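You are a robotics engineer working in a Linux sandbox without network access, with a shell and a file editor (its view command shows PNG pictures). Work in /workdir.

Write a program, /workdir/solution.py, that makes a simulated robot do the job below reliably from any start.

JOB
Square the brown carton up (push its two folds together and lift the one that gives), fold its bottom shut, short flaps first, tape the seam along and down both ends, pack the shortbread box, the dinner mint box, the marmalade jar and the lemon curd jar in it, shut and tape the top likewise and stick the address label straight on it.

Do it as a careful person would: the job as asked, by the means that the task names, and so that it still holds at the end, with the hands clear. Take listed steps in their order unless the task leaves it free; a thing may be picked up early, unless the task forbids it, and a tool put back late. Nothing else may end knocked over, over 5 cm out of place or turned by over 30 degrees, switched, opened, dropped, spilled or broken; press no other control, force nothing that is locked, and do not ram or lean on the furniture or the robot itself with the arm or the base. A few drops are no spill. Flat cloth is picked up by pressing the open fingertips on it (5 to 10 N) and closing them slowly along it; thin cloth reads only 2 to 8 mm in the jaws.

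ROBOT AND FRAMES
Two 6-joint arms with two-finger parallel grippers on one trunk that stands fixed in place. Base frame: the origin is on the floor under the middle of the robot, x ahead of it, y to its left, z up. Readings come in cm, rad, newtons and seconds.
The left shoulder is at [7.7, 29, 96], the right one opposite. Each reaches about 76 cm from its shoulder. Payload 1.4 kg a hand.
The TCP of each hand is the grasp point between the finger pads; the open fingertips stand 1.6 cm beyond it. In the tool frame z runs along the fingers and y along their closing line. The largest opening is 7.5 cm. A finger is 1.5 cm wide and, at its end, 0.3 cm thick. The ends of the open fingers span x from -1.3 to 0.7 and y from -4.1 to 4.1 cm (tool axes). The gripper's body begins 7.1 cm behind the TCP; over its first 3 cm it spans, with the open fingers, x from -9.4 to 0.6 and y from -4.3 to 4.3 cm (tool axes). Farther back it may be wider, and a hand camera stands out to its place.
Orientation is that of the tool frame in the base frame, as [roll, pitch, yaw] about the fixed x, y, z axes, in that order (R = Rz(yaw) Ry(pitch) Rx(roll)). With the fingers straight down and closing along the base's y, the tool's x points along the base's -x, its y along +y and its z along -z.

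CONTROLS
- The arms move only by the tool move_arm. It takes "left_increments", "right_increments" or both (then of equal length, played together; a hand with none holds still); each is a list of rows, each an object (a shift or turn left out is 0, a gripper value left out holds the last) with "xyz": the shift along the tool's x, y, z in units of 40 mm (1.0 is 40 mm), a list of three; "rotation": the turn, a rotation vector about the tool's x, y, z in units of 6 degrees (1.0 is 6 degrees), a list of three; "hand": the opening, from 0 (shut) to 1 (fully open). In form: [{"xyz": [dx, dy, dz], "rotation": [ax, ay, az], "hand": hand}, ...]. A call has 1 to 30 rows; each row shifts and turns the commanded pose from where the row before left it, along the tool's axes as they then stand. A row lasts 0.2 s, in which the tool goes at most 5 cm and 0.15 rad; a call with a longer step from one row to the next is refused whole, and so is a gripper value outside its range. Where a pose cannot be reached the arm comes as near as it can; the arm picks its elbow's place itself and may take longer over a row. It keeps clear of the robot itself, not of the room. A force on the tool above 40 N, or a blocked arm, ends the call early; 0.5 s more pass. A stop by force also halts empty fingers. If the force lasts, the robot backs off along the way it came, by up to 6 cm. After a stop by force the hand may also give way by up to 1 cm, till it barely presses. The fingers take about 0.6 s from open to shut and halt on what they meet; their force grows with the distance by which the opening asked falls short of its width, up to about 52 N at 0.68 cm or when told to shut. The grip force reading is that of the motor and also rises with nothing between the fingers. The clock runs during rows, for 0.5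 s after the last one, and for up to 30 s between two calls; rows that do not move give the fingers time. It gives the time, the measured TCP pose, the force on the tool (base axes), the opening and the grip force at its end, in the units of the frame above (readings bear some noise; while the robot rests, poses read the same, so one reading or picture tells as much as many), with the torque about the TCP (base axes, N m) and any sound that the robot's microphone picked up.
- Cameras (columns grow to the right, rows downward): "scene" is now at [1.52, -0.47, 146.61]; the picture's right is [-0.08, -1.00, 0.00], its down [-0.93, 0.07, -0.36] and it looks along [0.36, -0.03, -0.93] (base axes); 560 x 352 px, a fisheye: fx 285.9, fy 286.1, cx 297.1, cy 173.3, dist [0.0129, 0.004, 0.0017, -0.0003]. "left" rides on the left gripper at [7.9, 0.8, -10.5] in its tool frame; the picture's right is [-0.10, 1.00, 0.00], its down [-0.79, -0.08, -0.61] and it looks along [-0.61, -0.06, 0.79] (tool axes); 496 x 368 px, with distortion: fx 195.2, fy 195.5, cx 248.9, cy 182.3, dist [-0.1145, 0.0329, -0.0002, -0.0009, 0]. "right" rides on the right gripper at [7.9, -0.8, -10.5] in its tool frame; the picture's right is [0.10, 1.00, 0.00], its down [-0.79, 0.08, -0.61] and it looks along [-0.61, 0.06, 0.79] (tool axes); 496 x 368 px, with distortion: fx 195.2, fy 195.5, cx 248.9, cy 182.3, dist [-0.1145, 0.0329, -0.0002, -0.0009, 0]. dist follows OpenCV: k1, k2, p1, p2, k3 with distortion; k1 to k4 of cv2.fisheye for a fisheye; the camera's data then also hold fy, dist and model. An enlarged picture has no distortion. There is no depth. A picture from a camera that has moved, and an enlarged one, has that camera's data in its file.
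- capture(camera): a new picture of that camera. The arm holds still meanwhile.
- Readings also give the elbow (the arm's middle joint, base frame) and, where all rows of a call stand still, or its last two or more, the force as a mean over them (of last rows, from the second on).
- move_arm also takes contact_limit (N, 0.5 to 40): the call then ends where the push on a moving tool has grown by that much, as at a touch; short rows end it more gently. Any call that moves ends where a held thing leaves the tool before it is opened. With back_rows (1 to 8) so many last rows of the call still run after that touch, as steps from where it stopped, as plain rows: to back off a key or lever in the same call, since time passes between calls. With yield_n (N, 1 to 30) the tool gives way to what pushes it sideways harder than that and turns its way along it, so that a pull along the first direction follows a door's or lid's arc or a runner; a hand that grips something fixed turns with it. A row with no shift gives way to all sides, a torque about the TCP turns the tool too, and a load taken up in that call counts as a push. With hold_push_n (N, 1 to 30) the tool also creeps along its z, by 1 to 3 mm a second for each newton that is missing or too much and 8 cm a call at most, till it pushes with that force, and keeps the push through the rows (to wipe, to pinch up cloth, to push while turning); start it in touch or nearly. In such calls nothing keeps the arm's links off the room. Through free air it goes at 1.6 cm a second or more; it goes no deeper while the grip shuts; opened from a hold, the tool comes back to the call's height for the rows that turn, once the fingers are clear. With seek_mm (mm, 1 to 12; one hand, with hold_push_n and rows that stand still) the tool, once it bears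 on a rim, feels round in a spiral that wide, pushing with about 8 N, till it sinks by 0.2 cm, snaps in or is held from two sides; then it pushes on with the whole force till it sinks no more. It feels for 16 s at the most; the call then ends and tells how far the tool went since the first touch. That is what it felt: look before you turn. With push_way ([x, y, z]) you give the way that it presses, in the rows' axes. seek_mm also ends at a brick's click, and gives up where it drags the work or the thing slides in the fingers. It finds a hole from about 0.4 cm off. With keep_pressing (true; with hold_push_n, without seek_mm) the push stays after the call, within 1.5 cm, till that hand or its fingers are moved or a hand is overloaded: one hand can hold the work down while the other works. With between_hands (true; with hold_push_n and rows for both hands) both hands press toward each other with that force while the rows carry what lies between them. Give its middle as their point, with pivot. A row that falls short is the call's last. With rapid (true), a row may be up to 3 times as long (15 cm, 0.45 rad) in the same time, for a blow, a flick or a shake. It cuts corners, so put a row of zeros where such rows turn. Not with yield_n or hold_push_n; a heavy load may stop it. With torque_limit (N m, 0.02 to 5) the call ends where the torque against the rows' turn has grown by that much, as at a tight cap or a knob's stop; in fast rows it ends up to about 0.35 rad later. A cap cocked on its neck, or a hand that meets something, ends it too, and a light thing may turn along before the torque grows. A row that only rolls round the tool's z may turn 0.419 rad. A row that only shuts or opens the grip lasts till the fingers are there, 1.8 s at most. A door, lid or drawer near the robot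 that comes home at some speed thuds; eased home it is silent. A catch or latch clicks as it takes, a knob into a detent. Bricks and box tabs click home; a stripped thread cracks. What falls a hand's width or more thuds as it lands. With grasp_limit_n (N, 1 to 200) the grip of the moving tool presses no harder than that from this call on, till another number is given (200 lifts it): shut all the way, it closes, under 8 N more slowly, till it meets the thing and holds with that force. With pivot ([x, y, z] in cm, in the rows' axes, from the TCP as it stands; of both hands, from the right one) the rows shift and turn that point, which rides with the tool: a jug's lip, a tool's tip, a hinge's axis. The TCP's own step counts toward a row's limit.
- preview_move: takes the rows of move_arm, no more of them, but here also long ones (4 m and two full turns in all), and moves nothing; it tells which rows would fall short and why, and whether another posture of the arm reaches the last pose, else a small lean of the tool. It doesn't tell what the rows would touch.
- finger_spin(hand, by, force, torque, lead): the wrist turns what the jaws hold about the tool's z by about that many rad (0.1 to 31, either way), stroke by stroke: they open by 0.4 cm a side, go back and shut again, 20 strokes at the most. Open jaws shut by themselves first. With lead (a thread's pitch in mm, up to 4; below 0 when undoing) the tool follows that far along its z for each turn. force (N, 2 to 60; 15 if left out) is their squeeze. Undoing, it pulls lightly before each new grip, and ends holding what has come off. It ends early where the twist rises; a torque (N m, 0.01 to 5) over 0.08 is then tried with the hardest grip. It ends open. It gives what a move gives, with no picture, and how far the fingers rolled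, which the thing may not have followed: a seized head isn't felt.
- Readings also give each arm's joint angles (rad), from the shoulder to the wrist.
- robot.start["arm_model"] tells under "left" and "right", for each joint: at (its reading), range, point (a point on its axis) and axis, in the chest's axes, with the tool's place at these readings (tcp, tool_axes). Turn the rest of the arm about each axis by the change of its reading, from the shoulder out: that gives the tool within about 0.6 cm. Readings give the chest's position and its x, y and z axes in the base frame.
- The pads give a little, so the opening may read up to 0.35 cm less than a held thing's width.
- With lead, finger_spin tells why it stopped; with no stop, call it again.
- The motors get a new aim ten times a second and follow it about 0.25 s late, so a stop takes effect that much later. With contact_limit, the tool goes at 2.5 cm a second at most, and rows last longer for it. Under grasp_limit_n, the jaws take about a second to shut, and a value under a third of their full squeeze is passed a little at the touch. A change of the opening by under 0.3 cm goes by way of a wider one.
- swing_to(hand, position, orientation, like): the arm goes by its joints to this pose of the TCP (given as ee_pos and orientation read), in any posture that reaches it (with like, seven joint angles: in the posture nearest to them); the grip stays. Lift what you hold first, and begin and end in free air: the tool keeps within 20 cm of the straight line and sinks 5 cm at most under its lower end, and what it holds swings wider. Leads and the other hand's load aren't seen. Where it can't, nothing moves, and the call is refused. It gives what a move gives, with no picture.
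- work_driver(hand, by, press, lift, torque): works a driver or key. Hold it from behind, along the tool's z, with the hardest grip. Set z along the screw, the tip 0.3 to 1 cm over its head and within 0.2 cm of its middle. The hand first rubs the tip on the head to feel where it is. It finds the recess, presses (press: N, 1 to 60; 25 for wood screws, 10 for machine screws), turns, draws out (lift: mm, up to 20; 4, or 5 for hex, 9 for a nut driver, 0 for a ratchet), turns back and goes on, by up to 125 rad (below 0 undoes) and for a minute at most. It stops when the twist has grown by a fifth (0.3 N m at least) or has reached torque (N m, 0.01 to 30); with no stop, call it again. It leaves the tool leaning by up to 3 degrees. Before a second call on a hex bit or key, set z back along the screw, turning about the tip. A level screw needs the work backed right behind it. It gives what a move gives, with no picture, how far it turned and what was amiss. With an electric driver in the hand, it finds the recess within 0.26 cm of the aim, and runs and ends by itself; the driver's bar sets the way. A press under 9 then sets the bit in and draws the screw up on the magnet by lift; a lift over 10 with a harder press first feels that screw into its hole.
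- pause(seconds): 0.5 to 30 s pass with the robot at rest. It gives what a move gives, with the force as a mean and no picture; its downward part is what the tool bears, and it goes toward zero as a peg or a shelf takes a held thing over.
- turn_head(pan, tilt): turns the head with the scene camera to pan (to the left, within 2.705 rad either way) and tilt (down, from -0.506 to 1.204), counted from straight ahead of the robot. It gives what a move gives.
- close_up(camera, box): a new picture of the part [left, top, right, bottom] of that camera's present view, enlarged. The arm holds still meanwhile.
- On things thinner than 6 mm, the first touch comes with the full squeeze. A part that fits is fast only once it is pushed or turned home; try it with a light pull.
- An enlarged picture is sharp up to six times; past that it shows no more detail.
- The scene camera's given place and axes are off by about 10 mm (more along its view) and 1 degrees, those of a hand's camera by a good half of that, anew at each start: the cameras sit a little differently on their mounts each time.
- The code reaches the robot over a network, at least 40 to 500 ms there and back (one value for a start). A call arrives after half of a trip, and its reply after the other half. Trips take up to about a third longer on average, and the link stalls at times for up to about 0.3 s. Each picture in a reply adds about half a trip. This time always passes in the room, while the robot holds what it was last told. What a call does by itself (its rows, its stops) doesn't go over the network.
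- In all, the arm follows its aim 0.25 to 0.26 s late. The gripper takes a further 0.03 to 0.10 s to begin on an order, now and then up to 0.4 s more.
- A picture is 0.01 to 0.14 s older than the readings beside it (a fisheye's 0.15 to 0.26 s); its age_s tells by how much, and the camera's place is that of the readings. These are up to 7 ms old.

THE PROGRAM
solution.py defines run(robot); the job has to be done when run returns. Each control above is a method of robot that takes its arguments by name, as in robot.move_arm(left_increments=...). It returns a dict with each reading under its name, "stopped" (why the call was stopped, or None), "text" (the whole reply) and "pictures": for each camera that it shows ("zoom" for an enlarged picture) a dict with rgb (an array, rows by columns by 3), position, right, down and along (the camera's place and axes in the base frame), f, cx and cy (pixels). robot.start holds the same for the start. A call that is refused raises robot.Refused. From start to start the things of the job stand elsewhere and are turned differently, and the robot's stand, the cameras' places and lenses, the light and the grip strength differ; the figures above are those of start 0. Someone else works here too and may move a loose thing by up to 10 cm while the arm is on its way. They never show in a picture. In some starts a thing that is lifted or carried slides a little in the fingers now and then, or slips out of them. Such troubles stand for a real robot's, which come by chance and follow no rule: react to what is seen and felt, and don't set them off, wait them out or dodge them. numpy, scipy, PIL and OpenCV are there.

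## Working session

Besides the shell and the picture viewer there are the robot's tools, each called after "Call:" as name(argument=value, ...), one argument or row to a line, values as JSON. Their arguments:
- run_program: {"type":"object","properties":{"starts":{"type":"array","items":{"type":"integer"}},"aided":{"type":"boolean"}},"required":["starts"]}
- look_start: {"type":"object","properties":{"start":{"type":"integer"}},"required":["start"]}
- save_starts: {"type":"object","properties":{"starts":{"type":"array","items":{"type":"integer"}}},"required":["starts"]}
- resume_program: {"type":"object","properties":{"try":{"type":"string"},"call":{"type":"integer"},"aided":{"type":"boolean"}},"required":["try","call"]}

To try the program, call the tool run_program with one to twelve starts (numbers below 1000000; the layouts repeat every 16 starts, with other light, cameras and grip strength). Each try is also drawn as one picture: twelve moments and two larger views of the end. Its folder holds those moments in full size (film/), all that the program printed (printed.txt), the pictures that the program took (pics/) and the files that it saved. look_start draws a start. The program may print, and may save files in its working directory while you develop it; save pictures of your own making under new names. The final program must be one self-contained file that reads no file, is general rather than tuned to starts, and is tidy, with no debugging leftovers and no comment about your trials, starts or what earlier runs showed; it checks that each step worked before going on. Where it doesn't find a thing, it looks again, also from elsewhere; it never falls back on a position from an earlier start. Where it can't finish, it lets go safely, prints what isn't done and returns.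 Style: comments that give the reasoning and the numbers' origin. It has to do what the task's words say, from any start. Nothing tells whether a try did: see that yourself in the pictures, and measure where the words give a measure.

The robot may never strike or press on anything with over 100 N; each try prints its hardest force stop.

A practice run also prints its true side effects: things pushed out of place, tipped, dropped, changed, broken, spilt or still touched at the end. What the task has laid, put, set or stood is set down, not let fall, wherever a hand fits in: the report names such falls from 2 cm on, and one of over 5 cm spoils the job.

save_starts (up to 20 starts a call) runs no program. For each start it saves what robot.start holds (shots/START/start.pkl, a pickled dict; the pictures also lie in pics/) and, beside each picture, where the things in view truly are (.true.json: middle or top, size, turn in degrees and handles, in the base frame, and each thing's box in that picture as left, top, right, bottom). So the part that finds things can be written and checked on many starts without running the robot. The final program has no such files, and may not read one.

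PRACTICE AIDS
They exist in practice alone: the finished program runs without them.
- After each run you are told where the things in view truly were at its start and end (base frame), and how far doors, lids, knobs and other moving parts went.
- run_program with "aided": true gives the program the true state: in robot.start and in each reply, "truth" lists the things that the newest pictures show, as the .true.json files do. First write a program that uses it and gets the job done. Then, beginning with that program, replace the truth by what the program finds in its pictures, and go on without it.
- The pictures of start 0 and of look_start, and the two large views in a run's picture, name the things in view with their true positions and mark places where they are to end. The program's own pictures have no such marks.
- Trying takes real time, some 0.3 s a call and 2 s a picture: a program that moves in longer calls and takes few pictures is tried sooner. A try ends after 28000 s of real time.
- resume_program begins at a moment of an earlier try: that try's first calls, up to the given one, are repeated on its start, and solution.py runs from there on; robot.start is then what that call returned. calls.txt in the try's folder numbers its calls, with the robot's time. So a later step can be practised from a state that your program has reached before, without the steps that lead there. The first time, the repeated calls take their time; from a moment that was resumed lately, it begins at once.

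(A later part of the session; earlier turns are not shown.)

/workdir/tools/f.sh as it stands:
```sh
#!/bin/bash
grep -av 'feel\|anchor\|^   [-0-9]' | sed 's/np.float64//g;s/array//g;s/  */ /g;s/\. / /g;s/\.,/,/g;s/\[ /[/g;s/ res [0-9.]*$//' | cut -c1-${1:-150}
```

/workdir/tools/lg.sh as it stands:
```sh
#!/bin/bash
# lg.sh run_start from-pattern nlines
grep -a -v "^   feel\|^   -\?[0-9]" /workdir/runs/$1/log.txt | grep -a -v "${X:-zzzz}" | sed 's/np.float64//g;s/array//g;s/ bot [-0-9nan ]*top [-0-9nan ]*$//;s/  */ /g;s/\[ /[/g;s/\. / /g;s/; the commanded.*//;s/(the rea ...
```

```bash
cd /workdir; sed -n 328,336p runs/077_start27/calls.txt | cut -c1-400; ls runs/077_start27/pics | grep "^3[23]" | tr '\n' ' '; echo; cat s3/g_3pack.py
```

```text
328 847.8 s close_up
329 852.9 s move_arm
330 853.4 s capture
331 856.0 s move_arm
332 857.5 s move_arm
333 861.0 s pause
334 863.2 s move_arm
335 867.1 s move_arm
336 868.3 s swing_to
320_zoom.json 320_zoom.png 323_zoom.json 323_zoom.png 325_zoom.json 325_zoom.png 327_zoom.json 327_zoom.png 331_zoom.json 331_zoom.png 334_zoom.json 334_zoom.png 

    # ------------------------------------------------------------ the goods

    def pinches(self, name, packing, margin=0):
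        """Ways to pinch a thing where it stands, the best first, as (score, hand, posture). For
        packing the hand has to stand as it will in the carton: tilted by 6 on a box, by 40 on a jar."""
        mid, axes, size = self.room.blocks[name]
        jar, found = abs(size[0] - size[1]) < 0.1, []
        gauge = self.room.gauge(['box'] if self.c.angle < 10 else [], [name])
        for hand in [self.packer] if packing else SIDE:
            if jar:
                outward = azimuth(mid - V(6, 30 * SIDE[hand], 0))
                ways = [(heading(outward + a), tilt, 0, 0, abs(a) / 300 + abs(tilt - 40) / 200)
                        for a in range(-120, 121, 15) for tilt in ((40,) if packing else (0, 20, 40, 50, 58))]
            elif packing:
                ways = [(s * axes[:, 0], 6, lean, size[0] / 2 - 2.4, abs(lean) / 30)
                        for s in (1, -1) for lean in (0, 6, -6)]
            else:
                ways = [(rot(Z, skew) @ axes[:, 0] * s, tilt, lean, along, (abs(lean) + abs(skew) + 2 * abs(along)) / 30)
                        for s in (1, -1) for tilt in (0, 15, 30, 42, 49) for along in (0, -1.5, -3, 2)
                        for lean, skew in [(0, 0)] + [k * V(*a) for k in (1, -1) for a in ((7, 0), (10, 10), (10, 18), (12, 27))]]
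            for way, tilt, lean, along, cost in ways:
                R = rot(way, lean) @ camera_out(way, tilt)
                tip = V(*mid[:2], TABLE + (3.6 if jar else 1.2 + abs(lean) / 30)) + way * along
                p = tip - R @ TIP + jar * way * TIP[2] * sin(tilt)
                q, slack = solve(hand, p, R)
                above, slack_above = solve(hand, p + Z * 7, R)
                spare = min(slack.min(), slack_above.min())
                if spare > 0.035 + 0.07 * margin:
                    clear = min(gauge(spheres(hand, k, 7.5)).min() for k in (q, above))
                    if clear > 0.4 + 0.35 * margin:
                        found.append((min(clear, 0.9) + 3 * min(spare, 0.25) - cost - 0.3 * (hand == 'right'), hand, q))
        return sorted(found, key=lambda f: -f[0])

    def pick(self, name, choose):
        """Pinch a thing as choose() says, by hand and posture, and lift it. Returns the hand."""
        b, size = self.b, GOODS[name]
        self.see(name)
        for _ in range(4):
            hand, q = choose()
            mid, axes = self.poses[name]
            self.rest([OTHER[hand]])
            b.travel({hand: offset(hand, q, Z * 7)}, 7.5)
            # It may have been moved while the arm was on its way.
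            support, seen, turned = self.eye.below(name, mid, axes, hand)
            note('  below', support, seen - mid, azimuth(turned[:, 0]) - azimuth(axes[:, 0]))
            if support > 0.55 and norm((seen - mid)[:2]) < 1.7 and turned[:, 0] @ axes[:, 0] > cos(10):
                break
            self.rest()
            self.see(name)
            if norm(self.poses[name][0] - mid) < 0.6 and self.poses[name][1][:, 0] @ axes[:, 0] > cos(5):
                b.travel({hand: offset(hand, q, Z * 7)}, 7.5)
                seen = seen if support > 0.55 else mid
                break
        else:
            raise Failed(f'the {name} does not stay put')
        # Part of what the hand's camera sees as an offset is the hand's unknown lean.
        aside = 0.6 * (seen - mid) * (1, 1, 0)
        q = offset(hand, q, aside)
        b.move({hand: [offset(hand, q, Z * z) for z in (5, 2.5, 0)]}, speed=9)
        b.grip(hand, 0, grasp_limit_n=25)
        note('pinch', name, hand, b.gap(hand), b.point(hand) - mid)
        if not size[1] - 0.8 < b.gap(hand) < size[1] + 1.6 and not DRY:
            b.grip(hand, 7.5)
            b.shift({hand: Z * 7})
            raise Failed(f'the {name} is not in the hand')
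        self.hold(hand, name, mid + aside, axes)
        b.move({hand: [pressing(hand, offset(hand, q, Z * z), Z * GOODS_WEIGHT, ZERO) for z in (0, 3.5, 7)]}, speed=12)
        return hand

    def set_down(self, hand, q, height, opening):
        """Lower what the hand holds from `height` to the posture q, let go and rise again."""
        b, name = self.b, self.holds[hand][0]
        way = [offset(hand, q, Z * z) for z in np.linspace(height, 0, int(height / 3) + 2)]
        b.travel({hand: pressing(hand, way[0], Z * GOODS_WEIGHT, ZERO)})
        b.move({hand: [pressing(hand, k, Z * GOODS_WEIGHT, ZERO) for k in way[1:-1]]}, speed=12)
        b.move({hand: [offset(hand, q, -Z * 0.3)]}, speed=5)
        short = b.pose(hand)[0][2] - tool_pose(hand, q)[0][2]
        note('set', short, b.gap(hand), state(b)[:50])
        if short > 2.2 or b.gap(hand) < 1 and not DRY:
            b.move({hand: way[::-1]}, speed=12)
            raise Failed(f'the {name} could not be set down')
        self.poses[name] = self.held(hand)
        self.release(hand, min(7.5, b.gap(hand) + opening))
        b.move({hand: way[-2::-1]}, speed=14)

    def stand(self, hand, mid, axes):
        name, at, held = self.holds[hand]
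        self.set_down(hand, reach(hand, mid, axes @ held.T, at), 7, 3)
        self.place(name, mid, axes)

    def plan_move(self, name, free):
        """The best way to stand a thing elsewhere, clear of the blocks in `free` too: a score, whether
        it can be taken for packing there, its middle and axes there, and the hand and posture to pinch it."""
        places, kinds, options = self.free_places(name, free), set(), [(-99, False)]
        for score, hand, q in self.pinches(name, False):
            kind = (hand, *np.round(tool_pose(hand, q)[1][:, 2] * 1.6))
            if kind not in kinds and len(kinds) < 9:
                kinds.add(kind)
                rating, *place = self.best_place(name, hand, q, places)
                options += [(rating + 2 * score, *place, hand, q)] if place else []
        return max(options, key=first)

    def bring(self, name, free):
        plan = []

        def choose():
            plan[:] = self.plan_move(name, free)
            expect(plan[2:], f'the {name} cannot be stood anywhere better')
            note('place', name, plan[4], plan[0], self.room.blocks[name][0], plan[2])
            return plan[4:]

        self.stand(self.pick(name, choose), *plan[2:4])
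        self.rest()

    def fetch(self, name):
        """Bring a thing to where it can be taken for packing, after any other that takes up that place."""
        blocks = self.room.blocks
        if not self.plan_move(name, {})[1]:
            for other in [n for n in GOODS if n != name and n in blocks]:
                block = blocks.pop(other)
                plan = self.plan_move(name, {})
                blocks[other] = block
                if plan[1]:
                    self.bring(other, {'wanted': (*plan[2:4], GOODS[name] + 5)})
                    break
        self.bring(name, {})

    def free_places(self, name, free):
        """Free places on the table for a thing, the best first, as (score, middle, turn)."""
        mid, axes, size = self.room.blocks[name]
        others = Room()
        others.blocks = {**self.room.blocks, **free}
        gauge, eye, options = others.gauge(ignore=['table', name]), self.eye, []
        for x in np.arange(max(eye.front + 4, 24), 62, 3):
            for y in np.arange(eye.side + 98, -20, -2.5):
                for turn in (0, 30, -30, 60, -60, 90, -90):
                    there, T = V(x, y, mid[2]), rot(Z, turn)
                    body = outline(there, T @ axes, size)
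                    clear = min(gauge(body).min(), body[:, 0].min() - eye.front, eye.side + 102 - body[:, 1].max())
                    if clear > 2.2:
                        options.append((min(clear, 5) - 0.06 * norm(there[:2] - V(38, 25)) - abs(turn) / 150, there, T))
        return sorted(options, key=lambda o: -o[0])

    def best_place(self, name, hand, q, places):
        """For a thing pinched at posture q: the first four parts of such a plan, at the best of the places."""
        mid, axes, size = was = self.room.blocks[name]
        p, R = tool_pose(hand, q)
        gauge, best = self.room.gauge(ignore=[name]), (-99,)
        for score, there, T in places:
            if score < best[0]:
                break
            q, slack = solve(hand, there + T @ (p - mid), T @ R)
            if slack.min() > 0.12 and gauge(spheres(hand, q, 7.5)).min() > 0.2:
                self.room.blocks[name] = block = (there, T @ axes, size)
                cost = 0 if self.pinches(name, True, 1) else 3 if self.pinches(name, True) else 6
                best = max(best, (score - cost, cost < 6, *block[:2]), key=first)
        self.room.blocks[name] = was
        return best

    def slot(self, name, hand):
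        """Where a thing's middle goes in the carton, and the hand's axes there. With its camera the hand
        is 20 cm long, so it only fits in lengthwise; it leans so that the fingers' roots clear the side wall."""
        c, (u, w), size = self.c, SLOTS[name], GOODS[name]
        R = rot(c.u, math.copysign(8, -w)) @ camera_out(-SIDE[hand] * c.u, 40 if 'jar' in name else 6)
        return c.at(u * SIDE[hand], w, CARD + 0.3 + size[2] / 2 - HEIGHT), R

    def pack(self, name):
        b = self.b

        def choose():
            for _ in range(3):
                ways = self.pinches(name, True)
                if ways:
                    return ways[0][1:]
                self.fetch(name)
                self.see(name)
            raise Failed(f'the {name} cannot be taken')

        self.see_carton()
        hand = self.pick(name, choose)
        q = reach(hand, *self.slot(name, hand), self.holds[hand][1])
        note('pack', name, hand, whois(b, hand, q, GOODS[name][1] + 1), whois(b, hand, offset(hand, q, Z * 10), GOODS[name][1]))
        told_inside(self, hand, q, name)
        self.set_down(hand, q, 20.5, 1.2)
        self.room.drop(name)
        told_packed(self, name, hand)
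        self.rest([hand])

    def choose_packer(self):
        """The left hand packs if it reaches into the carton well enough, else the right one."""
        def spare(hand):
            poses = [(*self.slot(name, hand), 0 if 'jar' in name else 3) for name in SLOTS]
            return min(solve(hand, p - SIDE[hand] * self.c.u * along, R)[1].min() for p, R, along in poses)
        self.packer = 'left' if spare('left') > min(0.0, spare('right')) else 'right'
        note('packer', self.packer, spare('left'), spare('right'))

    def make_room(self):
        """Stand aside the goods that are behind the carton or too near its left fold."""
        c = self.c
        fold = c.mid + c.u * LENGTH / 2 - c.across * WIDTH / 2
        zone = Room()
        zone.blocks = {'fold': (V(*(fold + c.u * 2.5)[:2], TABLE), c.axes, V(8, 20, 18)),
                       'behind': (V(50, fold[1] - 50, TABLE), I3, V(100, 100, 20))}
        for name in sorted(GOODS, key=lambda n: self.room.blocks[n][0][0]):
            if zone.gauge()(outline(*self.room.blocks[name])).min() < 0:
                self.bring(name, zone.blocks)
```

View /workdir/runs/077_start30/film.png

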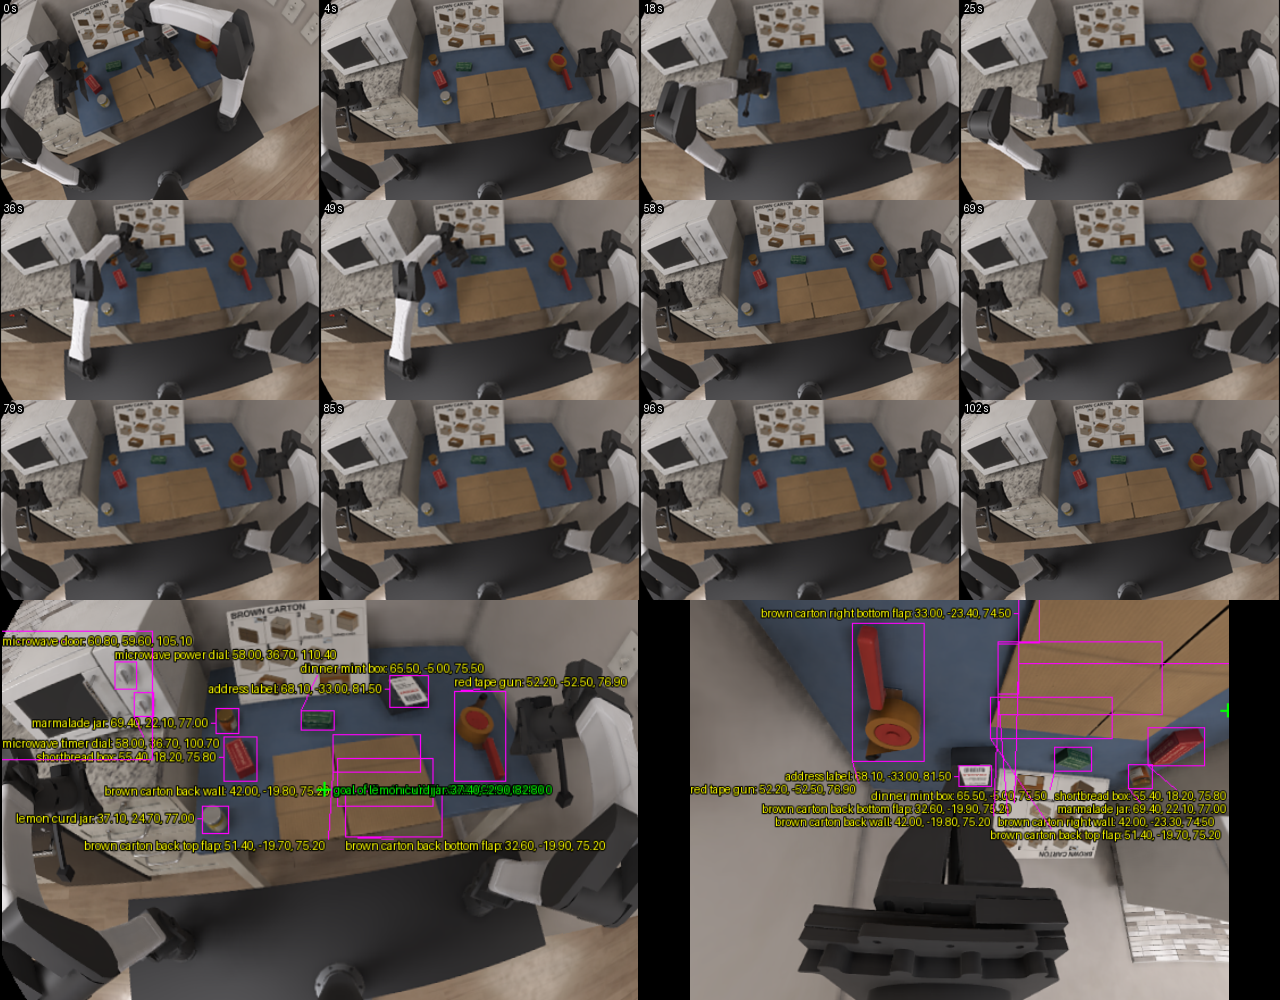

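```bash
cd /workdir; X="preview\|anchor\|roll \|gun " W=170 tools/lg.sh 077_start28 "ckpt 5" 110 | grep -av "^ below\|^ approach\|^ thing" | head -95
```

```text
== ckpt 5 call 197 t 449.3
carry [44 -12 82.8] 87 0.15 [7.5, 0]
clamped [([-7.1, 10.3, 0.1]), ([7.5, -9.6, -0.7])] | C[38.3, -21.2, 87.7] y-55.0 t90 wall 90
carried [([1.3, 12 , 2.7]), ([-0.9, -11.9, 2.1])] | C[45.9, -12.8, 94.6] y-97.0 t173 wall 90
 see#204 0.99 [45.5 -11.6 82.7] 87 n0 a90 [2, 1, 1, 5] | err [0 0.2 -0.1] -0 a90 [0, 0, 1, 1] res 0.1
carry [48 -12 79.3] 87 0.07 [0, 7.5]
clamped [([0.8, 11.8, 0.4]), ([-0.9, -11.9, -0 ])] | C[45.6, -11.2, 91.7] y-95.0 t179 wall 90
carried [([1.6, 11.7, 2.9]), ([-1.2, -11.7, 2.5])] | C[58.0, -12.3, 81.8] y-94.0 t89 wall 90
 see#210 0.94 [49.7 -11.6 79 ] 86 n1 a90 [1, 0, 2, 1] | err [0.2 0 -0.2] -0 a90 [0, 0, 2, 1] res 0.1
packer right -0.57 0.28
== ckpt 6 call 210 t 522.0
 see#211 0.94 [49.7 -11.6 79 ] 86 n1 a90 [0, 0, 2, 2] | err [0.2 -0 -0.2] -0 a90 [0, 0, 2, 2] res 0.1
place shortbread box left 5.56 [57.7 8.3 75.8] [34.2 2.1 75.8]
pinch shortbread box left 5.0 [0.2 -0.2 -0.3]
set -0.14 5.0 | C[58.3, -12.1, 79.2] y-94.0 t90 wall 90 bot 90 n
pinch shortbread box right 5.0 [0.3 4.3 -0.4]
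pack shortbread box right [(-0.8, 'box floor', 57), (-0.5, 'table', 57)] [(0.8, 'box flap far', 27), (2.6, 'box flap left', 15)]
set 1.02 5.0 | C[58.5, -12.1, 79.2] y-93.0 t90 wall 90 bot 90 n
packed shortbread box (([-1.9, 3.5, -7.6]), 3)
== ckpt 7 call 239 t 598.8
 see#240 0.95 [50.4 -11.4 79 ] 85 n1 a90 [1, 0, 4, 1] | err [0.2 0 -0.2] -0 a90 [1, 0, 4, 1] res 0.1
place dinner mint box left 5.35 [37.3 15.9 75.5] [34.2 7.1 75.5]
pinch dinner mint box left 4.46 [0.1 -0.2 -0.2]
set 0.48 4.46 | C[58.9, -12.1, 79.2] y-95.0 t90 wall 90 bot 90 9
pinch dinner mint box right 4.48 [0.6 3.1 -0.1]
pack dinner mint box right [(-0.8, 'box floor', 59), (-0.5, 'table', 59)] [(1.4, 'box flap near', 11), (2.8, 'box flap left', 31)]
set 2.34 4.46 | C[58.7, -12.1, 79.2] y-95.0 t90 wall 90 bot 90 n
AGAIN pack the dinner mint box could not be set down
set -0.04 4.48 | C[58.5, -12.2, 79.2] y-96.0 t90 wall 90 bot 90 n
 see#272 0.97 [50 -11.4 79 ] 84 n1 a90 [1, 0, 1, 0] | err [0.1 -0 -0.2] 0 a90 [1, 0, 1, -2] res 0.1
 see#278 0.97 [50 -11.4 79 ] 84 n1 a90 [1, 0, 1, 0] | err [0.2 -0 -0.2] -0 a90 [1, 0, 1, -2] res 0.1
pinch dinner mint box right 4.48 [0.5 3.1 0.1]
pack dinner mint box right [(-0.8, 'box floor', 59), (-0.5, 'table', 59)] [(1.2, 'box flap near', 11), (2.8, 'box flap left', 31)]
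set 2.39 4.48 | C[57.6, -12.1, 79.2] y-95.0 t90 wall 90 bot 90 n
AGAIN pack the dinner mint box could not be set down
set -0.05 4.48 | C[57.6, -12.1, 79.2] y-95.0 t90 wall 90 bot 90 n
 see#298 0.97 [49.1 -11.4 79 ] 85 n1 a90 [1, 0, 3, 1] | err [0.2 -0 -0.2] -0 a90 [1, 0, 3, -1] res 0.0
 see#304 0.97 [49.1 -11.4 79 ] 85 n1 a90 [1, 0, 3, 1] | err [0.2 0 -0.2] -0 a90 [1, 0, 3, -1] res 0.0
pinch dinner mint box right 4.48 [0.7 3.2 -0.1]
pack dinner mint box right [(-0.8, 'box floor', 59), (-0.5, 'table', 59)] [(1.3, 'box flap near', 11), (2.6, 'box flap left', 31)]
set 2.54 4.46 | C[56.8, -12.0, 79.2] y-95.0 t90 wall 90 bot 90 n
AGAIN pack the dinner mint box could not be set down
set -0.04 4.48 | C[56.8, -12.0, 79.2] y-95.0 t90 wall 90 bot 90 n
 see#324 1.00 [48.3 -11.3 79 ] 85 n1 a90 [1, -1, 4, 0] | err [0.2 0 -0.2] -0 a90 [1, 0, 4, -1] res 0.0
 see#330 1.00 [48.3 -11.4 79 ] 85 n1 a90 [1, 0, 3, 1] | err [0.1 0 -0.2] -0 a90 [1, 0, 3, -1] res 0.0
pinch dinner mint box right 4.48 [0.8 3.1 -0.1]
pack dinner mint box right [(-0.8, 'box floor', 59), (-0.5, 'table', 59)] [(1.2, 'box flap near', 11), (2.7, 'box flap left', 31)]
set 0.11 4.48 | C[56.9, -12.0, 79.2] y-95.0 t90 wall 90 bot 90 n
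packed dinner mint box (([-1.4, -3.6, -7.9]), 3)
== ckpt 8 call 344 t 863.7
 see#345 0.99 [48.5 -11.4 79 ] 85 n1 a90 [1, 0, 3, 1] | err [0.2 0 -0.2] -0 a90 [1, 0, 3, -1] res 0.1
place marmalade jar left 7.64 [68.7 3.5 77 ] [37.2 22.1 77 ]
pinch marmalade jar left 5.15 [1.4 -0.6 0.8]
set -0.36 5.15 | C[57.1, -12.1, 79.2] y-95.0 t90 wall 90 bot 90 n
pinch marmalade jar right 5.15 [0.4 1.2 0.9]
pack marmalade jar right [(0.1, 'box flap left', 31), (0.4, 'box flap far', 29)] [(0.9, 'box flap left', 57), (1.2, 'box flap far', 23)]
set -0.54 5.15 | CNone yNone tNone wall 90
packed marmalade jar (([8.1, 2.5, -6.3]), 0)
== ckpt 9 call 377 t 964.2
 see#378 1.00 [48.6 -11.4 79 ] 85 n1 a90 [1, 0, 3, 0] | err [0.2 0 -0.2] 0 a90 [1, 0, 3, -1] res 0.1
place lemon curd jar left 7.59 [44.3 5.9 77 ] [37.2 19.6 77 ]
pinch lemon curd jar left 5.11 [0.5 -1.1 0.9]
set -0.37 5.11 | C[57.1, -12.1, 79.2] y-95.0 t90 wall 90 bot 90 n
pinch lemon curd jar right 5.17 [0.2 1.2 0.9]
pack lemon curd jar right [(-0.3, 'box flap near', 13), (-0.0, 'box wall near', 11)] [(0.7, 'box flap near', 7), (1.2, 'box flap left', 57)]
set -0.28 5.17 | CNone yNone tNone wall 90
packed lemon curd jar (([7.8, -4.4, -6.3]), 0)
== ckpt 10 call 410 t 1058.3
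 see#411 1.01 [48.2 -11.3 79 ] 85 n1 a90 [1, 0, 3, 0] | err [0.2 0 -0.2] -0 a90 [1, 0, 3, -1] res 0.1
short 117 | C[56.7, -12.1, 79.2] y-96.0 t90 wall 90
 see#417 1.00 [48.1 -11.3 78.9] 85 n1 a90 [71, 70, 3, 0] | err [0.1 0 -0.3] 0 a90 [64, 71, -1, -1] res 0.1
work 3.0 60 -1.33 -48.72
carry [44 -22 78.9] 121 0.18 [7.5, 0]
clamped [([1.1, 11.8, 1.9]), ([-1.4, -11.8, 1.8])] | C[56.7, -12.0, 79.2] y-96.0 t90 wall 90
carried [([-5.4, 9.9, 3.2]), ([6.8, -11 , 1.3])] | C[52.8, -18.1, 79.2] y-61.0 t90 wall 90
 see#423 0.95 [45.2 -22.3 78.8] 119 n1 a90 [71, 72, -2, -2] | err [-0 0.1 -0.4] 0 a90 [64, 71, -2, -2] res 0.0
work 3.0 60 1.49 -1.79
bar | C[52.8, -18.1, 79.2] y-61.0 t90 wall 90 bot 90 nan 90 90 top 92 97 -1 -1 [0.6 0.7 0.2]
far 40 | C[52.8, -18.0, 79.2] y-61.0 t90 wall 90 bot 90 nan 90 90 top 92 97 41 -1 [-1.7 7.4 7 ]
far 90 | C[52.8, -18.0, 79.2] y-61.0 t90 wall 90 bot 90 nan nan 90 top 89 89 84 -1 [-4 6 1.4]
 see#434 0.99 [45.3 -22.3 78.8] 119 n1 a90 [88, 89, 44, -2] | err [0 -0 -0.4] -0 a90 [87, 86, 44, -1] res 0.0
near 40 | C[52.8, -18.0, 79.2] y-61.0 t90 wall nan bot nan 90 90 90 top 87 87 44 42 [0.8 -7.4 7.1]
near 90 | C[52.8, -18.0, 79.2] y-61.0 t90 wall nan bot nan 90 90 90 top 90 90 44 90 [3.4 -6.1 1.8]
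 see#441 0.99 [45.3 -22.3 78.8] 119 n1 a90 [88, 89, 43, 50] | err [0.1 -0 -0.4] -0 a90 [87, 87, 43, 48] res 0.0
== ckpt 11 call 441 t 1153.2
work 3.0 60 1.4 -1.76
shut [-2.1 -4.5 1 ] [6.4 -1.3 -7.6] -226.54 | C[52.8, -18.0, 79.2] y-61.0 t90 wall 90
 see#452 0.91 [45.3 -22.2 78.8] 119 n1 a90 [90, 90, 90, 90] | err [-0 0.1 -0.4] -0 a90 [90, 90, 90, 88] res 0.0
 heard 458 rip, rip
 heard 462 rip, rip
STOP 466 stopped in row 10 (left hand): the arm was blocked (hand on something outside); [3.01, 2.18]
AGAIN tape stopped in row 10 (left hand): the arm was blocked (hand on something outside)
 heard 472 snap
 laid [-0.3 0.2 0 ] [-0.4 0.1 -0.3]
```

```bash
cd /workdir; grep -a -B6 -A3 "STOP" runs/077_start32/log.txt | tools/f.sh 200; echo ----; grep -a "nearer\|squeeze\|beside\|AGAIN" runs/077_start36/log.txt runs/077_start31/log.txt -h | tools/f.sh 200; cat s3/d_things.py | head -70
```

```text
carried [([-6.6, 9.4, 2.7]), ([7.7, -10.4, 1.9])] | C[52.2, -12.0, 79.2] y-57.0 t90 wall 90 bot 90 nan 90 90 top 63 68 nan nan
 see#314 0.92 [45 -16.8 78.7] 123 n1 a90 [70, 72, 1, 0] | err [0.1 -0.1 -0.5] 0 a90 [63, 68, 1, 0]
work 2.71 40 3.0 -3.18
carry [44 -16 78.7] 127 0.06 [7.5, 0]
 approach 0.82 0.22
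clamped [([-6.5, 10.5, 1.8]), ([6.5, -10.1, 1.4])] | C[52.3, -12.0, 79.2] y-57.0 t90 wall 90 bot 90 90 nan 90 top 63 68 nan nan
STOP 318 stopped in row 2 (left hand): the arm was blocked (hand on something outside); t [7.5, 0.0]
AGAIN to_work stopped in row 2 (left hand): the arm was blocked (hand on something outside); the commanded pose is now the measured one
----
beside 0.41 0.0 [([0.1, -4.1, -9.1]), ([-0.1, 4.1, -9.1])]
squeeze {'left': ([0 , 0 , 0.3]), 'right': ([0, 0, -0.])} 0.01
nearer 0.42 -0.05
AGAIN <lambda> the fold did not give
beside 0.41 0.0 [([0 , -4.1, -9.1]), ([-0 , 4.1, -9.1])]
squeeze {'left': ([0 , 0 , 0.3]), 'right': ([0, 0, -0.])} -0.06
nearer 0.44 0.11
AGAIN <lambda> the fold did not give
beside 0.4 0.4 [([-0 , -4.1, -9.1]), ([0 , 4.1, -9.1])]
squeeze {'left': ([0 , 0 , 0.3]), 'right': ([0, 0, -0.])} -0.06
nearer 5.41 0.27
AGAIN <lambda> the fold did not give
beside 0.38 1.91 [([-0.1, -4.1, -9.1]), ([0.1, 4.1, -9.1])]
squeeze {'left': ([0 , 0 , 0.3]), 'right': ([0, 0, -0.])} 0.78
nearer 4.26 0.0
AGAIN <lambda> the carton fell flat again
beside 0.4 0.25 [([0.1, -4.1, -9.1]), ([-0.1, 4.1, -9.1])]
squeeze {'left': ([0 , 0 , 0.3]), 'right': ([0, 0, -0.])} 0.37
nearer 1.76 0.0
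beside 0.41 0.0 [([0 , -4.1, -9.1]), ([-0 , 4.1, -9.1])]
squeeze {'left': ([0 , 0 , 0.3]), 'right': ([0, 0, -0.])} 0.41
beside 0.39 1.0 [([-0.5, -4 , -9.1]), ([1.2, 3 , -9.5])]
squeeze {'left': ([0 , 0 , -0.1]), 'right': ([0, 0, -0.])} -1.05
nearer 0.29 -0.05
AGAIN <lambda> the fold did not give
beside 0.41 0.0 [([-0.5, -4 , -9.1]), ([0.6, 3.5, -9.3])]
squeeze {'left': ([0 , 0 , -0.1]), 'right': ([0, 0, -0.])} -1.0
nearer 1.68 0.11
beside 0.41 0.0 [([-0.5, -4 , -9.1]), ([0.5, 4 , -9.1])]
squeeze {'left': ([0 , 0 , -0.1]), 'right': ([0, 0, -0.])} -1.38


# ---------------------------------------------------------------- the things

TABLE = 74.0
LENGTH, WIDTH, HEIGHT = 24.0, 17.0, 10.0  # the carton, between its creases
FLAP, CARD = 8.5, 0.35
PANELS = ('left', 'right', 'far', 'near')
SHUT = dict.fromkeys(PANELS, 90.0)
LYING, ON_FLAPS, ON_BOTTOM = TABLE + 8.8, TABLE + 13.6, TABLE + 5.3  # height of its middle


class Carton:
    """The carton as a tube with a middle, a long axis u (toward its left end) and an axis n toward
    the flaps being worked on. `angle` is that of its corners (0 flat, 90 square). `flaps` are the
    angles of the four flaps at n (0 in line with their walls, 90 shut); `taped` says whether
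    those at the other end are shut."""

    def __init__(self, mid, u, n, angle=90.0, flaps=None, taped=False):
        self.mid, self.u, self.n, self.angle, self.taped = mid, u, n, angle, taped
        self.flaps = flaps or dict.fromkeys(PANELS, 0.0)
        self.w = cross(u, n)
        self.across = self.w * sin(angle) - u * cos(angle)  # along the end walls
        self.axes = np.column_stack([u, -self.w, n])

    def but(self, **changes):
        now = {k: getattr(self, k) for k in ('mid', 'u', 'n', 'angle', 'taped')}
        flaps = {k: changes.pop(k, a) for k, a in self.flaps.items()}
        return Carton(**{**now, 'flaps': flaps, **changes})

    def turned(self, R, mid):
        return self.but(mid=mid, u=R @ self.u, n=R @ self.n)

    def rolled(self, a):
        """Turned by quarters about its long axis, and back on the table."""
        c = self.turned(rot(self.u, a), self.mid)
        return c.but(mid=V(*c.mid[:2], LYING if abs(c.n[2]) < 0.5 else ON_BOTTOM if c.taped and c.n[2] > 0 else ON_FLAPS))

    def at(self, u=0.0, w=0.0, z=0.0):
        """A point counted from the middle of the rim."""
        return self.mid + self.u * u + self.w * w + self.n * (HEIGHT / 2 + z)

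    def wall(self, k):
        """Middle, outward normal and length of a wall."""
        s = 1 if k in ('left', 'far') else -1
        if k in SIDE:
            return self.mid + s * self.u * LENGTH / 2, s * cross(self.n, self.across), WIDTH
        return self.mid + s * self.across * WIDTH / 2, s * self.w, LENGTH

    def out(self, k):
        return self.wall(k)[1]

    def flap(self, k, a):
        """Hinge, direction and outward normal of a flap at angle a. The long flaps hinge 0.4 cm
        higher, so that they lie on the short ones."""
        mid, out, _ = self.wall(k)
        hinge = mid + self.n * (HEIGHT / 2 + (0 if k in SIDE else 0.4))
        return hinge, self.n * cos(a) - out * sin(a), out * cos(a) + self.n * sin(a)

    def blocks(self):
        """Walls and flaps as thin blocks."""
        found = {}
        for k in PANELS:
            mid, out, length = self.wall(k)
            side, under = cross(self.n, out), 0 if self.taped else FLAP
            found['box wall ' + k] = (mid + out * CARD / 2 - self.n * under / 2, np.column_stack([self.n, side, -out]),
                                      V(HEIGHT + under + 0.3, length + CARD, CARD))
            hinge, along, normal = self.flap(k, self.flaps[k])
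            found['box flap ' + k] = (hinge + along * FLAP / 2 + normal * CARD / 2,
                                      np.column_stack([along, side, -normal]),
```

```bash
cd /workdir; X="preview\|anchor" W=190 tools/lg.sh 077_start28 "ckpt 11" 70 | grep -av "^ below\|^ approach\|^ thing" | head -60; X="preview\|anchor\|roll \|gun " W=170 tools/lg.sh 077_start28 "ckpt 2" 30 | grep -a "carr\|clamp\|STOP\|AGAIN\|work"; cat s3/g_2tape.py
```

```text
== ckpt 11 call 441 t 1153.2
work 3.0 60 1.4 -1.76
 gun hover 0.94 [0 0 0.]
gun gap 2.21
 gun 0.85 moved [0.6 1.1 0 ] [4 -2 -1.] err [0.4 -0.1 -0.5]
shut [-2.1 -4.5 1 ] [6.4 -1.3 -7.6] -226.54 | C[52.8, -18.0, 79.2] y-61.0 t90 wall 90
 see#452 0.91 [45.3 -22.2 78.8] 119 n1 a90 [90, 90, 90, 90] | err [-0 0.1 -0.4] -0 a90 [90, 90, 90, 88] res 0.0
roll 453 [-16.5 -5 110 ] [-16.1 -0.2 -4.4]
 gun 0.83 moved [0.1 -0.1 -0.1] [0 0 0.] err [0.5 -0.2 -0.5]
roll 455 [-15 -5 110] [-14.5 -0.1 -4.9]
 gun 0.83 moved [0 -0 -0.1] [-0 0 -0.] err [0.4 -0.1 -0.4]
roll 457 [-13.6 -5 110 ] [-13.9 -0.1 -4.7]
 heard 458 rip, rip
roll 458 [-13.6 -1.2 103 ] [-13.3 0.3 -0.5]
roll 459 [-10.6 2.2 78 ] [-10.6 0.3 2.8]
 gun 0.81 moved [-0.5 0.4 -0.6] [-0 1 -1.] err [0.4 0.1 -0.1]
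roll 461 [-10.4 1.6 78 ] [-10 -0 1.9]
 heard 462 rip, rip
roll 462 [-3 1.6 80 ] [-2.2 -0.6 1.3]
 gun 0.77 moved [0.2 -0.7 0.3] [-1 0 1.] err [0.1 0.2 -0.3]
STOP 466 stopped in row 10 (left hand): the arm was blocked (hand on something outside); [3.01, 2.18]
AGAIN tape stopped in row 10 (left hand): the arm was blocked (hand on something outside)
 heard 472 snap
 gun 0.93 moved [-1 0.2 -0.8] [2 2 1.] err [0 0 -0.1]
 laid [-0.3 0.2 0 ] [-0.4 0.1 -0.3]
 see#480 0.89 [45.3 -22.3 78.8] 119 n1 a90 [90, 91, 93, 89] | err [0.1 0 -0.4] -0 a90 [90, 90, 90, 90] res 0.0
work 3.0 60 1.37 -1.7
 gun hover 0.94 [0 -0 -0.]
gun gap 2.2
 gun 0.85 moved [0.4 1.2 0.1] [4 -2 -1.] err [0.2 0 -0.3]
shut [-2.6 -3.8 0.7] [6.3 -0.7 -7.7] -230.95 | C[52.8, -18.0, 79.2] y-61.0 t90 wall 90
 see#493 0.81 [45.3 -22.2 78.9] 119 n1 a90 [90, 90, 90, 90] | err [0.1 0.1 -0.3] -0 a90 [90, 90, 90, 90] res 0.0
roll 494 [-16.5 -5 110 ] [-16.6 0 -4.6]
 gun 0.83 moved [0.1 -0 -0.2] [0 0 0.] err [0.3 -0.2 -0.4]
roll 496 [-15 -5 110] [-14.9 -0.1 -5.1]
 gun 0.83 moved [0.1 -0.1 -0 ] [0 0 -0.] err [0.6 -0.2 -0.5]
roll 498 [-13.6 -5 110 ] [-13.9 -0 -4.8]
 heard 499 rip, rip
roll 499 [-13.6 -1.2 103 ] [-13.4 0.2 -0.6]
roll 500 [-10.6 2.2 78 ] [-10.8 0.2 2.6]
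 gun 0.76 moved [0 0.1 -0.4] [-1 -1 -1.] err [0.8 -0.1 -0.1]
roll 502 [-10.4 1.6 78 ] [-10.3 -0.1 1.6]
 heard 503 rip, rip
roll 503 [-3 1.6 80 ] [-2.5 0 1.5]
 gun 0.76 moved [-0.3 -0.3 0.2] [-0 1 2.] err [0.3 0.1 -0.1]
 heard 509 rip
roll 509 [3 1.6 78 ] [3 0.1 1.8]
 heard 510 rip, rip
roll 510 [10.8 1.6 66 ] [10.1 0 1.9]
roll 511 [14 -0.9 43 ] [13.8 0.3 1 ]
 gun 0.75 moved [1 -0.4 0.5] [-3 -2 2.] err [0.1 0.1 0.3]
 heard 513 rip
roll 513 [13.6 -1 43 ] [12.5 0.5 1.4]
 heard 514 rip
roll 514 [13.6 -4.2 43 ] [5.7 -3.9 1.6]
roll 515 [13.6 -4.2 50 ] [4.6 -3.8 1.7]
roll 516 [13.6 -4.2 57 ] [4.2 -2.6 1.8]
 heard 517 snap, rip
roll 517 [13.6 -4.2 64 ] [4.2 -0.6 2 ]
 heard 518 rip, snap
work 3.0 39 -1.38 -45.5
carry [44 -16 87.2] 127 0.18 [7.5, 0]
clamped [([1 , 12.1, 0.1]), ([-1.3, -11.9, -0.1])] | C[33.1, -10.4, 87.6] y-96.0 t90 wall 90
carried [([-6.7, 9.2, 1.3]), ([7.4, -10.6, -0.6])] | C[37.8, -21.7, 87.6] y-56.0 t90 wall 92
work 3.0 39 3.0 -2.61
work 3.0 39 3.0 -1.09

    # ------------------------------------------------------------ the tape gun

    def gun_grip(self, roller, R, backward):
        """The right hand's posture on the handle of the lying gun, and its shortfall. Taping needs the
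        hand the other way round (backward) than the wrist can take it where it lies at first."""
        turn = rot(Y, -12) @ rot(Z, 180) if backward else I3
        return fit_pose('right', roller + R @ GUN_GRIP, ZERO, R @ turn @ DOWN, weight=20 * I3)

    def gun_pose(self, roller, R, push=ZERO, weight=GUN_WEIGHT):
        """The command that puts the held gun's roller at a point, bearing the gun and pushing."""
        _, at, axes = self.holds['right']
        q = fit_pose('right', roller, at, R @ axes.T, spare=0.08)[0]
        return pressing('right', q, push + Z * weight, at, cross(R @ GUN_MASS_AT, Z * weight) / 100)

    def take_gun(self, backward):
        b = self.b
        self.see('gun')
        for _ in range(3):
            # It may be moved while the arm is on its way.
            roller, R = self.poses['gun']
            q = self.gun_grip(roller, R, backward)[0]
            b.travel({'right': offset('right', q, Z * 8)}, 6)
            support, now, axes = self.eye.confirm('gun', roller, R)
            note('  gun hover', support, now - roller)
            if support > 0.55 and norm(now + axes @ GUN_GRIP - roller - R @ GUN_GRIP) < 1.2:
                break
            self.rest()
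            self.see('gun')
            if norm(self.poses['gun'][0] - roller) < 0.6:
                b.travel({'right': offset('right', q, Z * 8)}, 6)
                break
        b.move({'right': line('right', b.told['right'], -Z * 8)}, speed=9)
        b.grip('right', 0, grasp_limit_n=200)
        note('gun gap', b.gap('right'))
        if not 1.5 < b.gap('right') < 3.8 and not DRY:
            b.grip('right', 6)
            raise Failed('the tape gun is not in the hand')
        self.hold('right', 'gun', roller, R)
        b.move({'right': [self.gun_pose(roller, R), self.gun_pose(roller + Z * 5, R)]}, speed=10)

    def lay_gun(self, roller, R):
        b = self.b
        b.travel({'right': self.gun_pose(roller + Z * 5, R)})
        self.see_held_gun()
        for _ in range(3):
            # Under this load the arm comes to rest up to 2 cm off, which is made up for.
            b.move({'right': [self.gun_pose(roller + Z * 5, R)]}, speed=8)
            aim = roller + np.clip(roller - self.held('right')[0], -2, 2) * (1, 1, 0)
            # A stop here means that the table has taken it over.
            with suppress(Stopped):
                b.move({'right': [self.gun_pose(aim + Z * z, R) for z in (4, 1.5, 0)]
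                        + [self.gun_pose(aim - Z * 0.3, R, weight=0)]}, speed=5)
            note('  laid', aim - roller, self.held('right')[0] - roller)
            if self.held('right')[0][2] < roller[2] + 2.2:
                break
            # The roller has landed on something: try again further back.
            roller = roller - R[:, 0] * 2.5
        self.poses['gun'] = roller, R
        self.release('right', 6)
        b.shift({'right': Z * 9})
        self.rest(['right'])

    def see_held_gun(self):
        found = self.eye.held_gun(*self.held('right'))
        told_gun(self, found)
        if found[0] > 0.6:
            self.hold('right', 'gun', *found[1:])

    def gun_stand(self):
        """A free place, well right of the carton, where the gun lies turned so that the hand can take it either way."""
        home, R0 = self.poses['gun']
        gauge, best = self.room.gauge(ignore=['gun', 'table']), (-99, None)
        for turn in range(20, 81, 6):
            R = rot(Z, turn) @ R0
            for dx in range(-16, 9, 3):
                for dy in range(-8, 13, 2):
                    roller = home + R0 @ GUN_MIDDLE + V(dx, dy, 0) - R @ GUN_MIDDLE
                    body = carried(GUN, roller, R)
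                    if min(body[:, 0].min() - self.eye.front, body[:, 1].min() - self.eye.side) < 1:
                        continue
                    score = min(gauge(body).min(), 5) - 0.02 * turn - 0.1 * (roller + R @ GUN_MASS_AT)[1]
                    if score < best[0]:
                        continue
                    grip = R @ rot(Y, -12) @ rot(Z, 180) @ DOWN
                    q, slack = solve('right', roller + R @ GUN_GRIP, grip)
                    score += 40 * min(slack.min() - 0.2, 0) + min(gauge(spheres('right', q, 6)).min() - 3, 0) * 2
                    if score > best[0]:
                        best = (score, (roller, R))
        note('stand', best[0], best[1][0], azimuth(best[1][1][:, 0]))
        return best[1]

    def turn_gun(self):
        self.take_gun(False)
        self.gun_home = self.gun_home or self.poses['gun']
        self.gun_place = self.gun_stand()
        self.lay_gun(*self.gun_place)

    def put_gun_back(self):
        self.take_gun(False)
        self.lay_gun(*self.gun_home)
        self.see('gun')
        (roller, R), (home, R0) = self.poses['gun'], self.gun_home
        expect(norm(roller - home + (R - R0) @ GUN_MIDDLE) < 3 and R[:, 0] @ R0[:, 0] > cos(18), 'the tape gun is not back in its place')

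    # ------------------------------------------------------------ taping

    def shut_flaps(self):
        """The left hand lays a finger level across both long flaps' edges and takes them down."""
        b, c = self.b, self.c
        way = rot(Z, 108) @ c.u

        def pose(z, force=0.0):
            q = fit_pose('left', c.at(7, 0.5, z), FINGER_EDGE + V(-0.8, 0, -0.8), camera_in(way, 40),
                         weight=np.array([8 * cross(way, Z), 2 * way, Z]))[0]
            return pressing('left', q, -Z * force, FINGER_EDGE)

        top = 0.8 + FLAP * cos(min(c.flaps['far'], c.flaps['near'], 45))
        b.travel({'left': pose(top + 4)}, 0)
        b.move({'left': [pose(top), pose(3.6, 4), pose(2.2, 6), pose(0.9, 8), pose(0.8, 15)]}, speed=6)
        self.place_carton(c.but(**SHUT))
        note('shut', b.point('left') - c.at(7), b.pose('left')[1].T @ Z * 10, azimuth(b.pose('left')[1][:, 2]) - azimuth(c.u), state(b))

    def taping_pose(self, u, z, lean, push=ZERO):
        return self.gun_pose(self.c.at(u, 0, z), gun_axes(self.c, lean), push)

    def roll(self, *keys, speed=6, look=False):
        self.b.move({'right': [self.taping_pose(*key) for key in keys]}, speed=speed)
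        told_roll(self, keys[-1], look)
        if look:
            self.see_held_gun()

    def bear(self, way, at):
        """The roller has met the carton: along that direction it is at a known point."""
        roller, R = self.held('right')
        self.hold('right', 'gun', roller + way * np.clip((at - roller) @ way, -1.5, 1.5), R)

    def hold_far_side(self):
        """Move the left hand off the seam onto the far flap, 2.5 cm clear of the gun's way. Bearing on
        the middle of the far wall, it keeps the carton from turning under the roller's push."""
        b, c = self.b, self.c
        q = fit_pose('left', c.at(4.5, 6.5, 0.9), TIP, camera_in(rot(Z, 116) @ c.u, 66))[0]
        b.shift({'left': Z * 3.5})
        b.travel({'left': offset('left', q, Z * 3)}, 3)
        b.move({'left': [pressing('left', q, -Z * 4), pressing('left', q, -Z * 15)]}, speed=8)

    def tape(self):
        """Roll one strip up the right end, along the seam and down the left end. The tape sticks
        where the roller presses with over 3 N, and the blade cuts it where it meets the card."""
        b = self.b
        self.to_work(3)
        self.rest()
        self.take_gun(True)
        b.travel({'right': self.taping_pose(-19, 2, 110)})
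        self.see_held_gun()
        self.shut_flaps()
        self.see_carton(still=True)
        self.run_tape()

    def run_tape(self):
        b, c = self.b, self.c
        u, wall, top = c.u, LENGTH / 2 + CARD + ROLLER_R, 0.4 + ROLLER_R
        self.roll((-17, -1, 110), (-16.5, -5, 110), look=True)
        self.roll((-15, -5, 110), look=True)
        # At the roller the arm gives 1 to 1.5 cm for each newton, so the push is only raised once
        # it is in touch, and is let off before each edge.
        self.roll((-wall, -5, 110, u * 2))
        self.bear(u, c.at(-wall))
        self.roll((-wall, -5, 110, u * 5.5), (-wall, -3, 108, u * 5.5 + Z), (-wall, -1.2, 103, u * 5.5 + Z))
        self.roll((-wall - 0.2, -0.8, 103), (-wall, top + 0.3, 90), (-10.6, top + 0.6, 78), look=True)
        self.roll((-10.4, top, 78, -Z * 2))
        self.bear(Z, c.at(z=top))
        self.roll((-10.4, top, 78, -Z * 6.5), (-8, top, 78, u - Z * 8), (-3, top, 80, u - Z * 8), look=True)
        self.hold_far_side()
        # Down the left end the handle is kept low, so that the blade stays off the card, but it has
        # to pass over the left elbow.
        for low in range(43, 58, 3):
            over = [(11, top + 0.3, 64), (wall, top + 0.3, low + 10), (wall + 0.4, -0.9, low)]
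            down = [(wall, -1, low, -u * 5.5), (wall, -4.2, low, -u * 5.5 - Z)]
            if b.allowed('right', [self.taping_pose(k[0] + 0.5, *k[1:]) for k in over + down]):
                break
        self.roll((3, top, 78, u - Z * 8))
        self.roll((8, top, 72, u - Z * 7), (10.8, top, 66, -Z * 6))
        self.roll(*over, look=True)
        self.roll((wall, -1, low, -u * 2))
        self.bear(u, c.at(wall))
        self.roll(*down)
        for lean in range(low + 7, 90, 7):
            self.roll((wall, -4.2, lean, -u * 5))
            if 'snap' in str(b.last.get('heard')):
                break
        else:
            expect(False, 'the tape was not cut')
        self.roll((wall + 1.5, -4, lean), (wall + 3, -2, 70), (wall + 3, 7, 85), speed=12)
        b.travel({'right': self.taping_pose(-19, 8, 100)})
        b.shift({'left': Z * 5})
        self.rest(['left'])
        self.lay_gun(*self.gun_place)
        shares = self.eye.tape(self.see_carton(c.but(far=45, near=45)))
        note('tape', shares)
        expect(min(self.c.flaps.values()) > 80, 'the flaps did not stay shut')
        expect(shares[0] > 0.7, 'the tape does not cover the seam')
```

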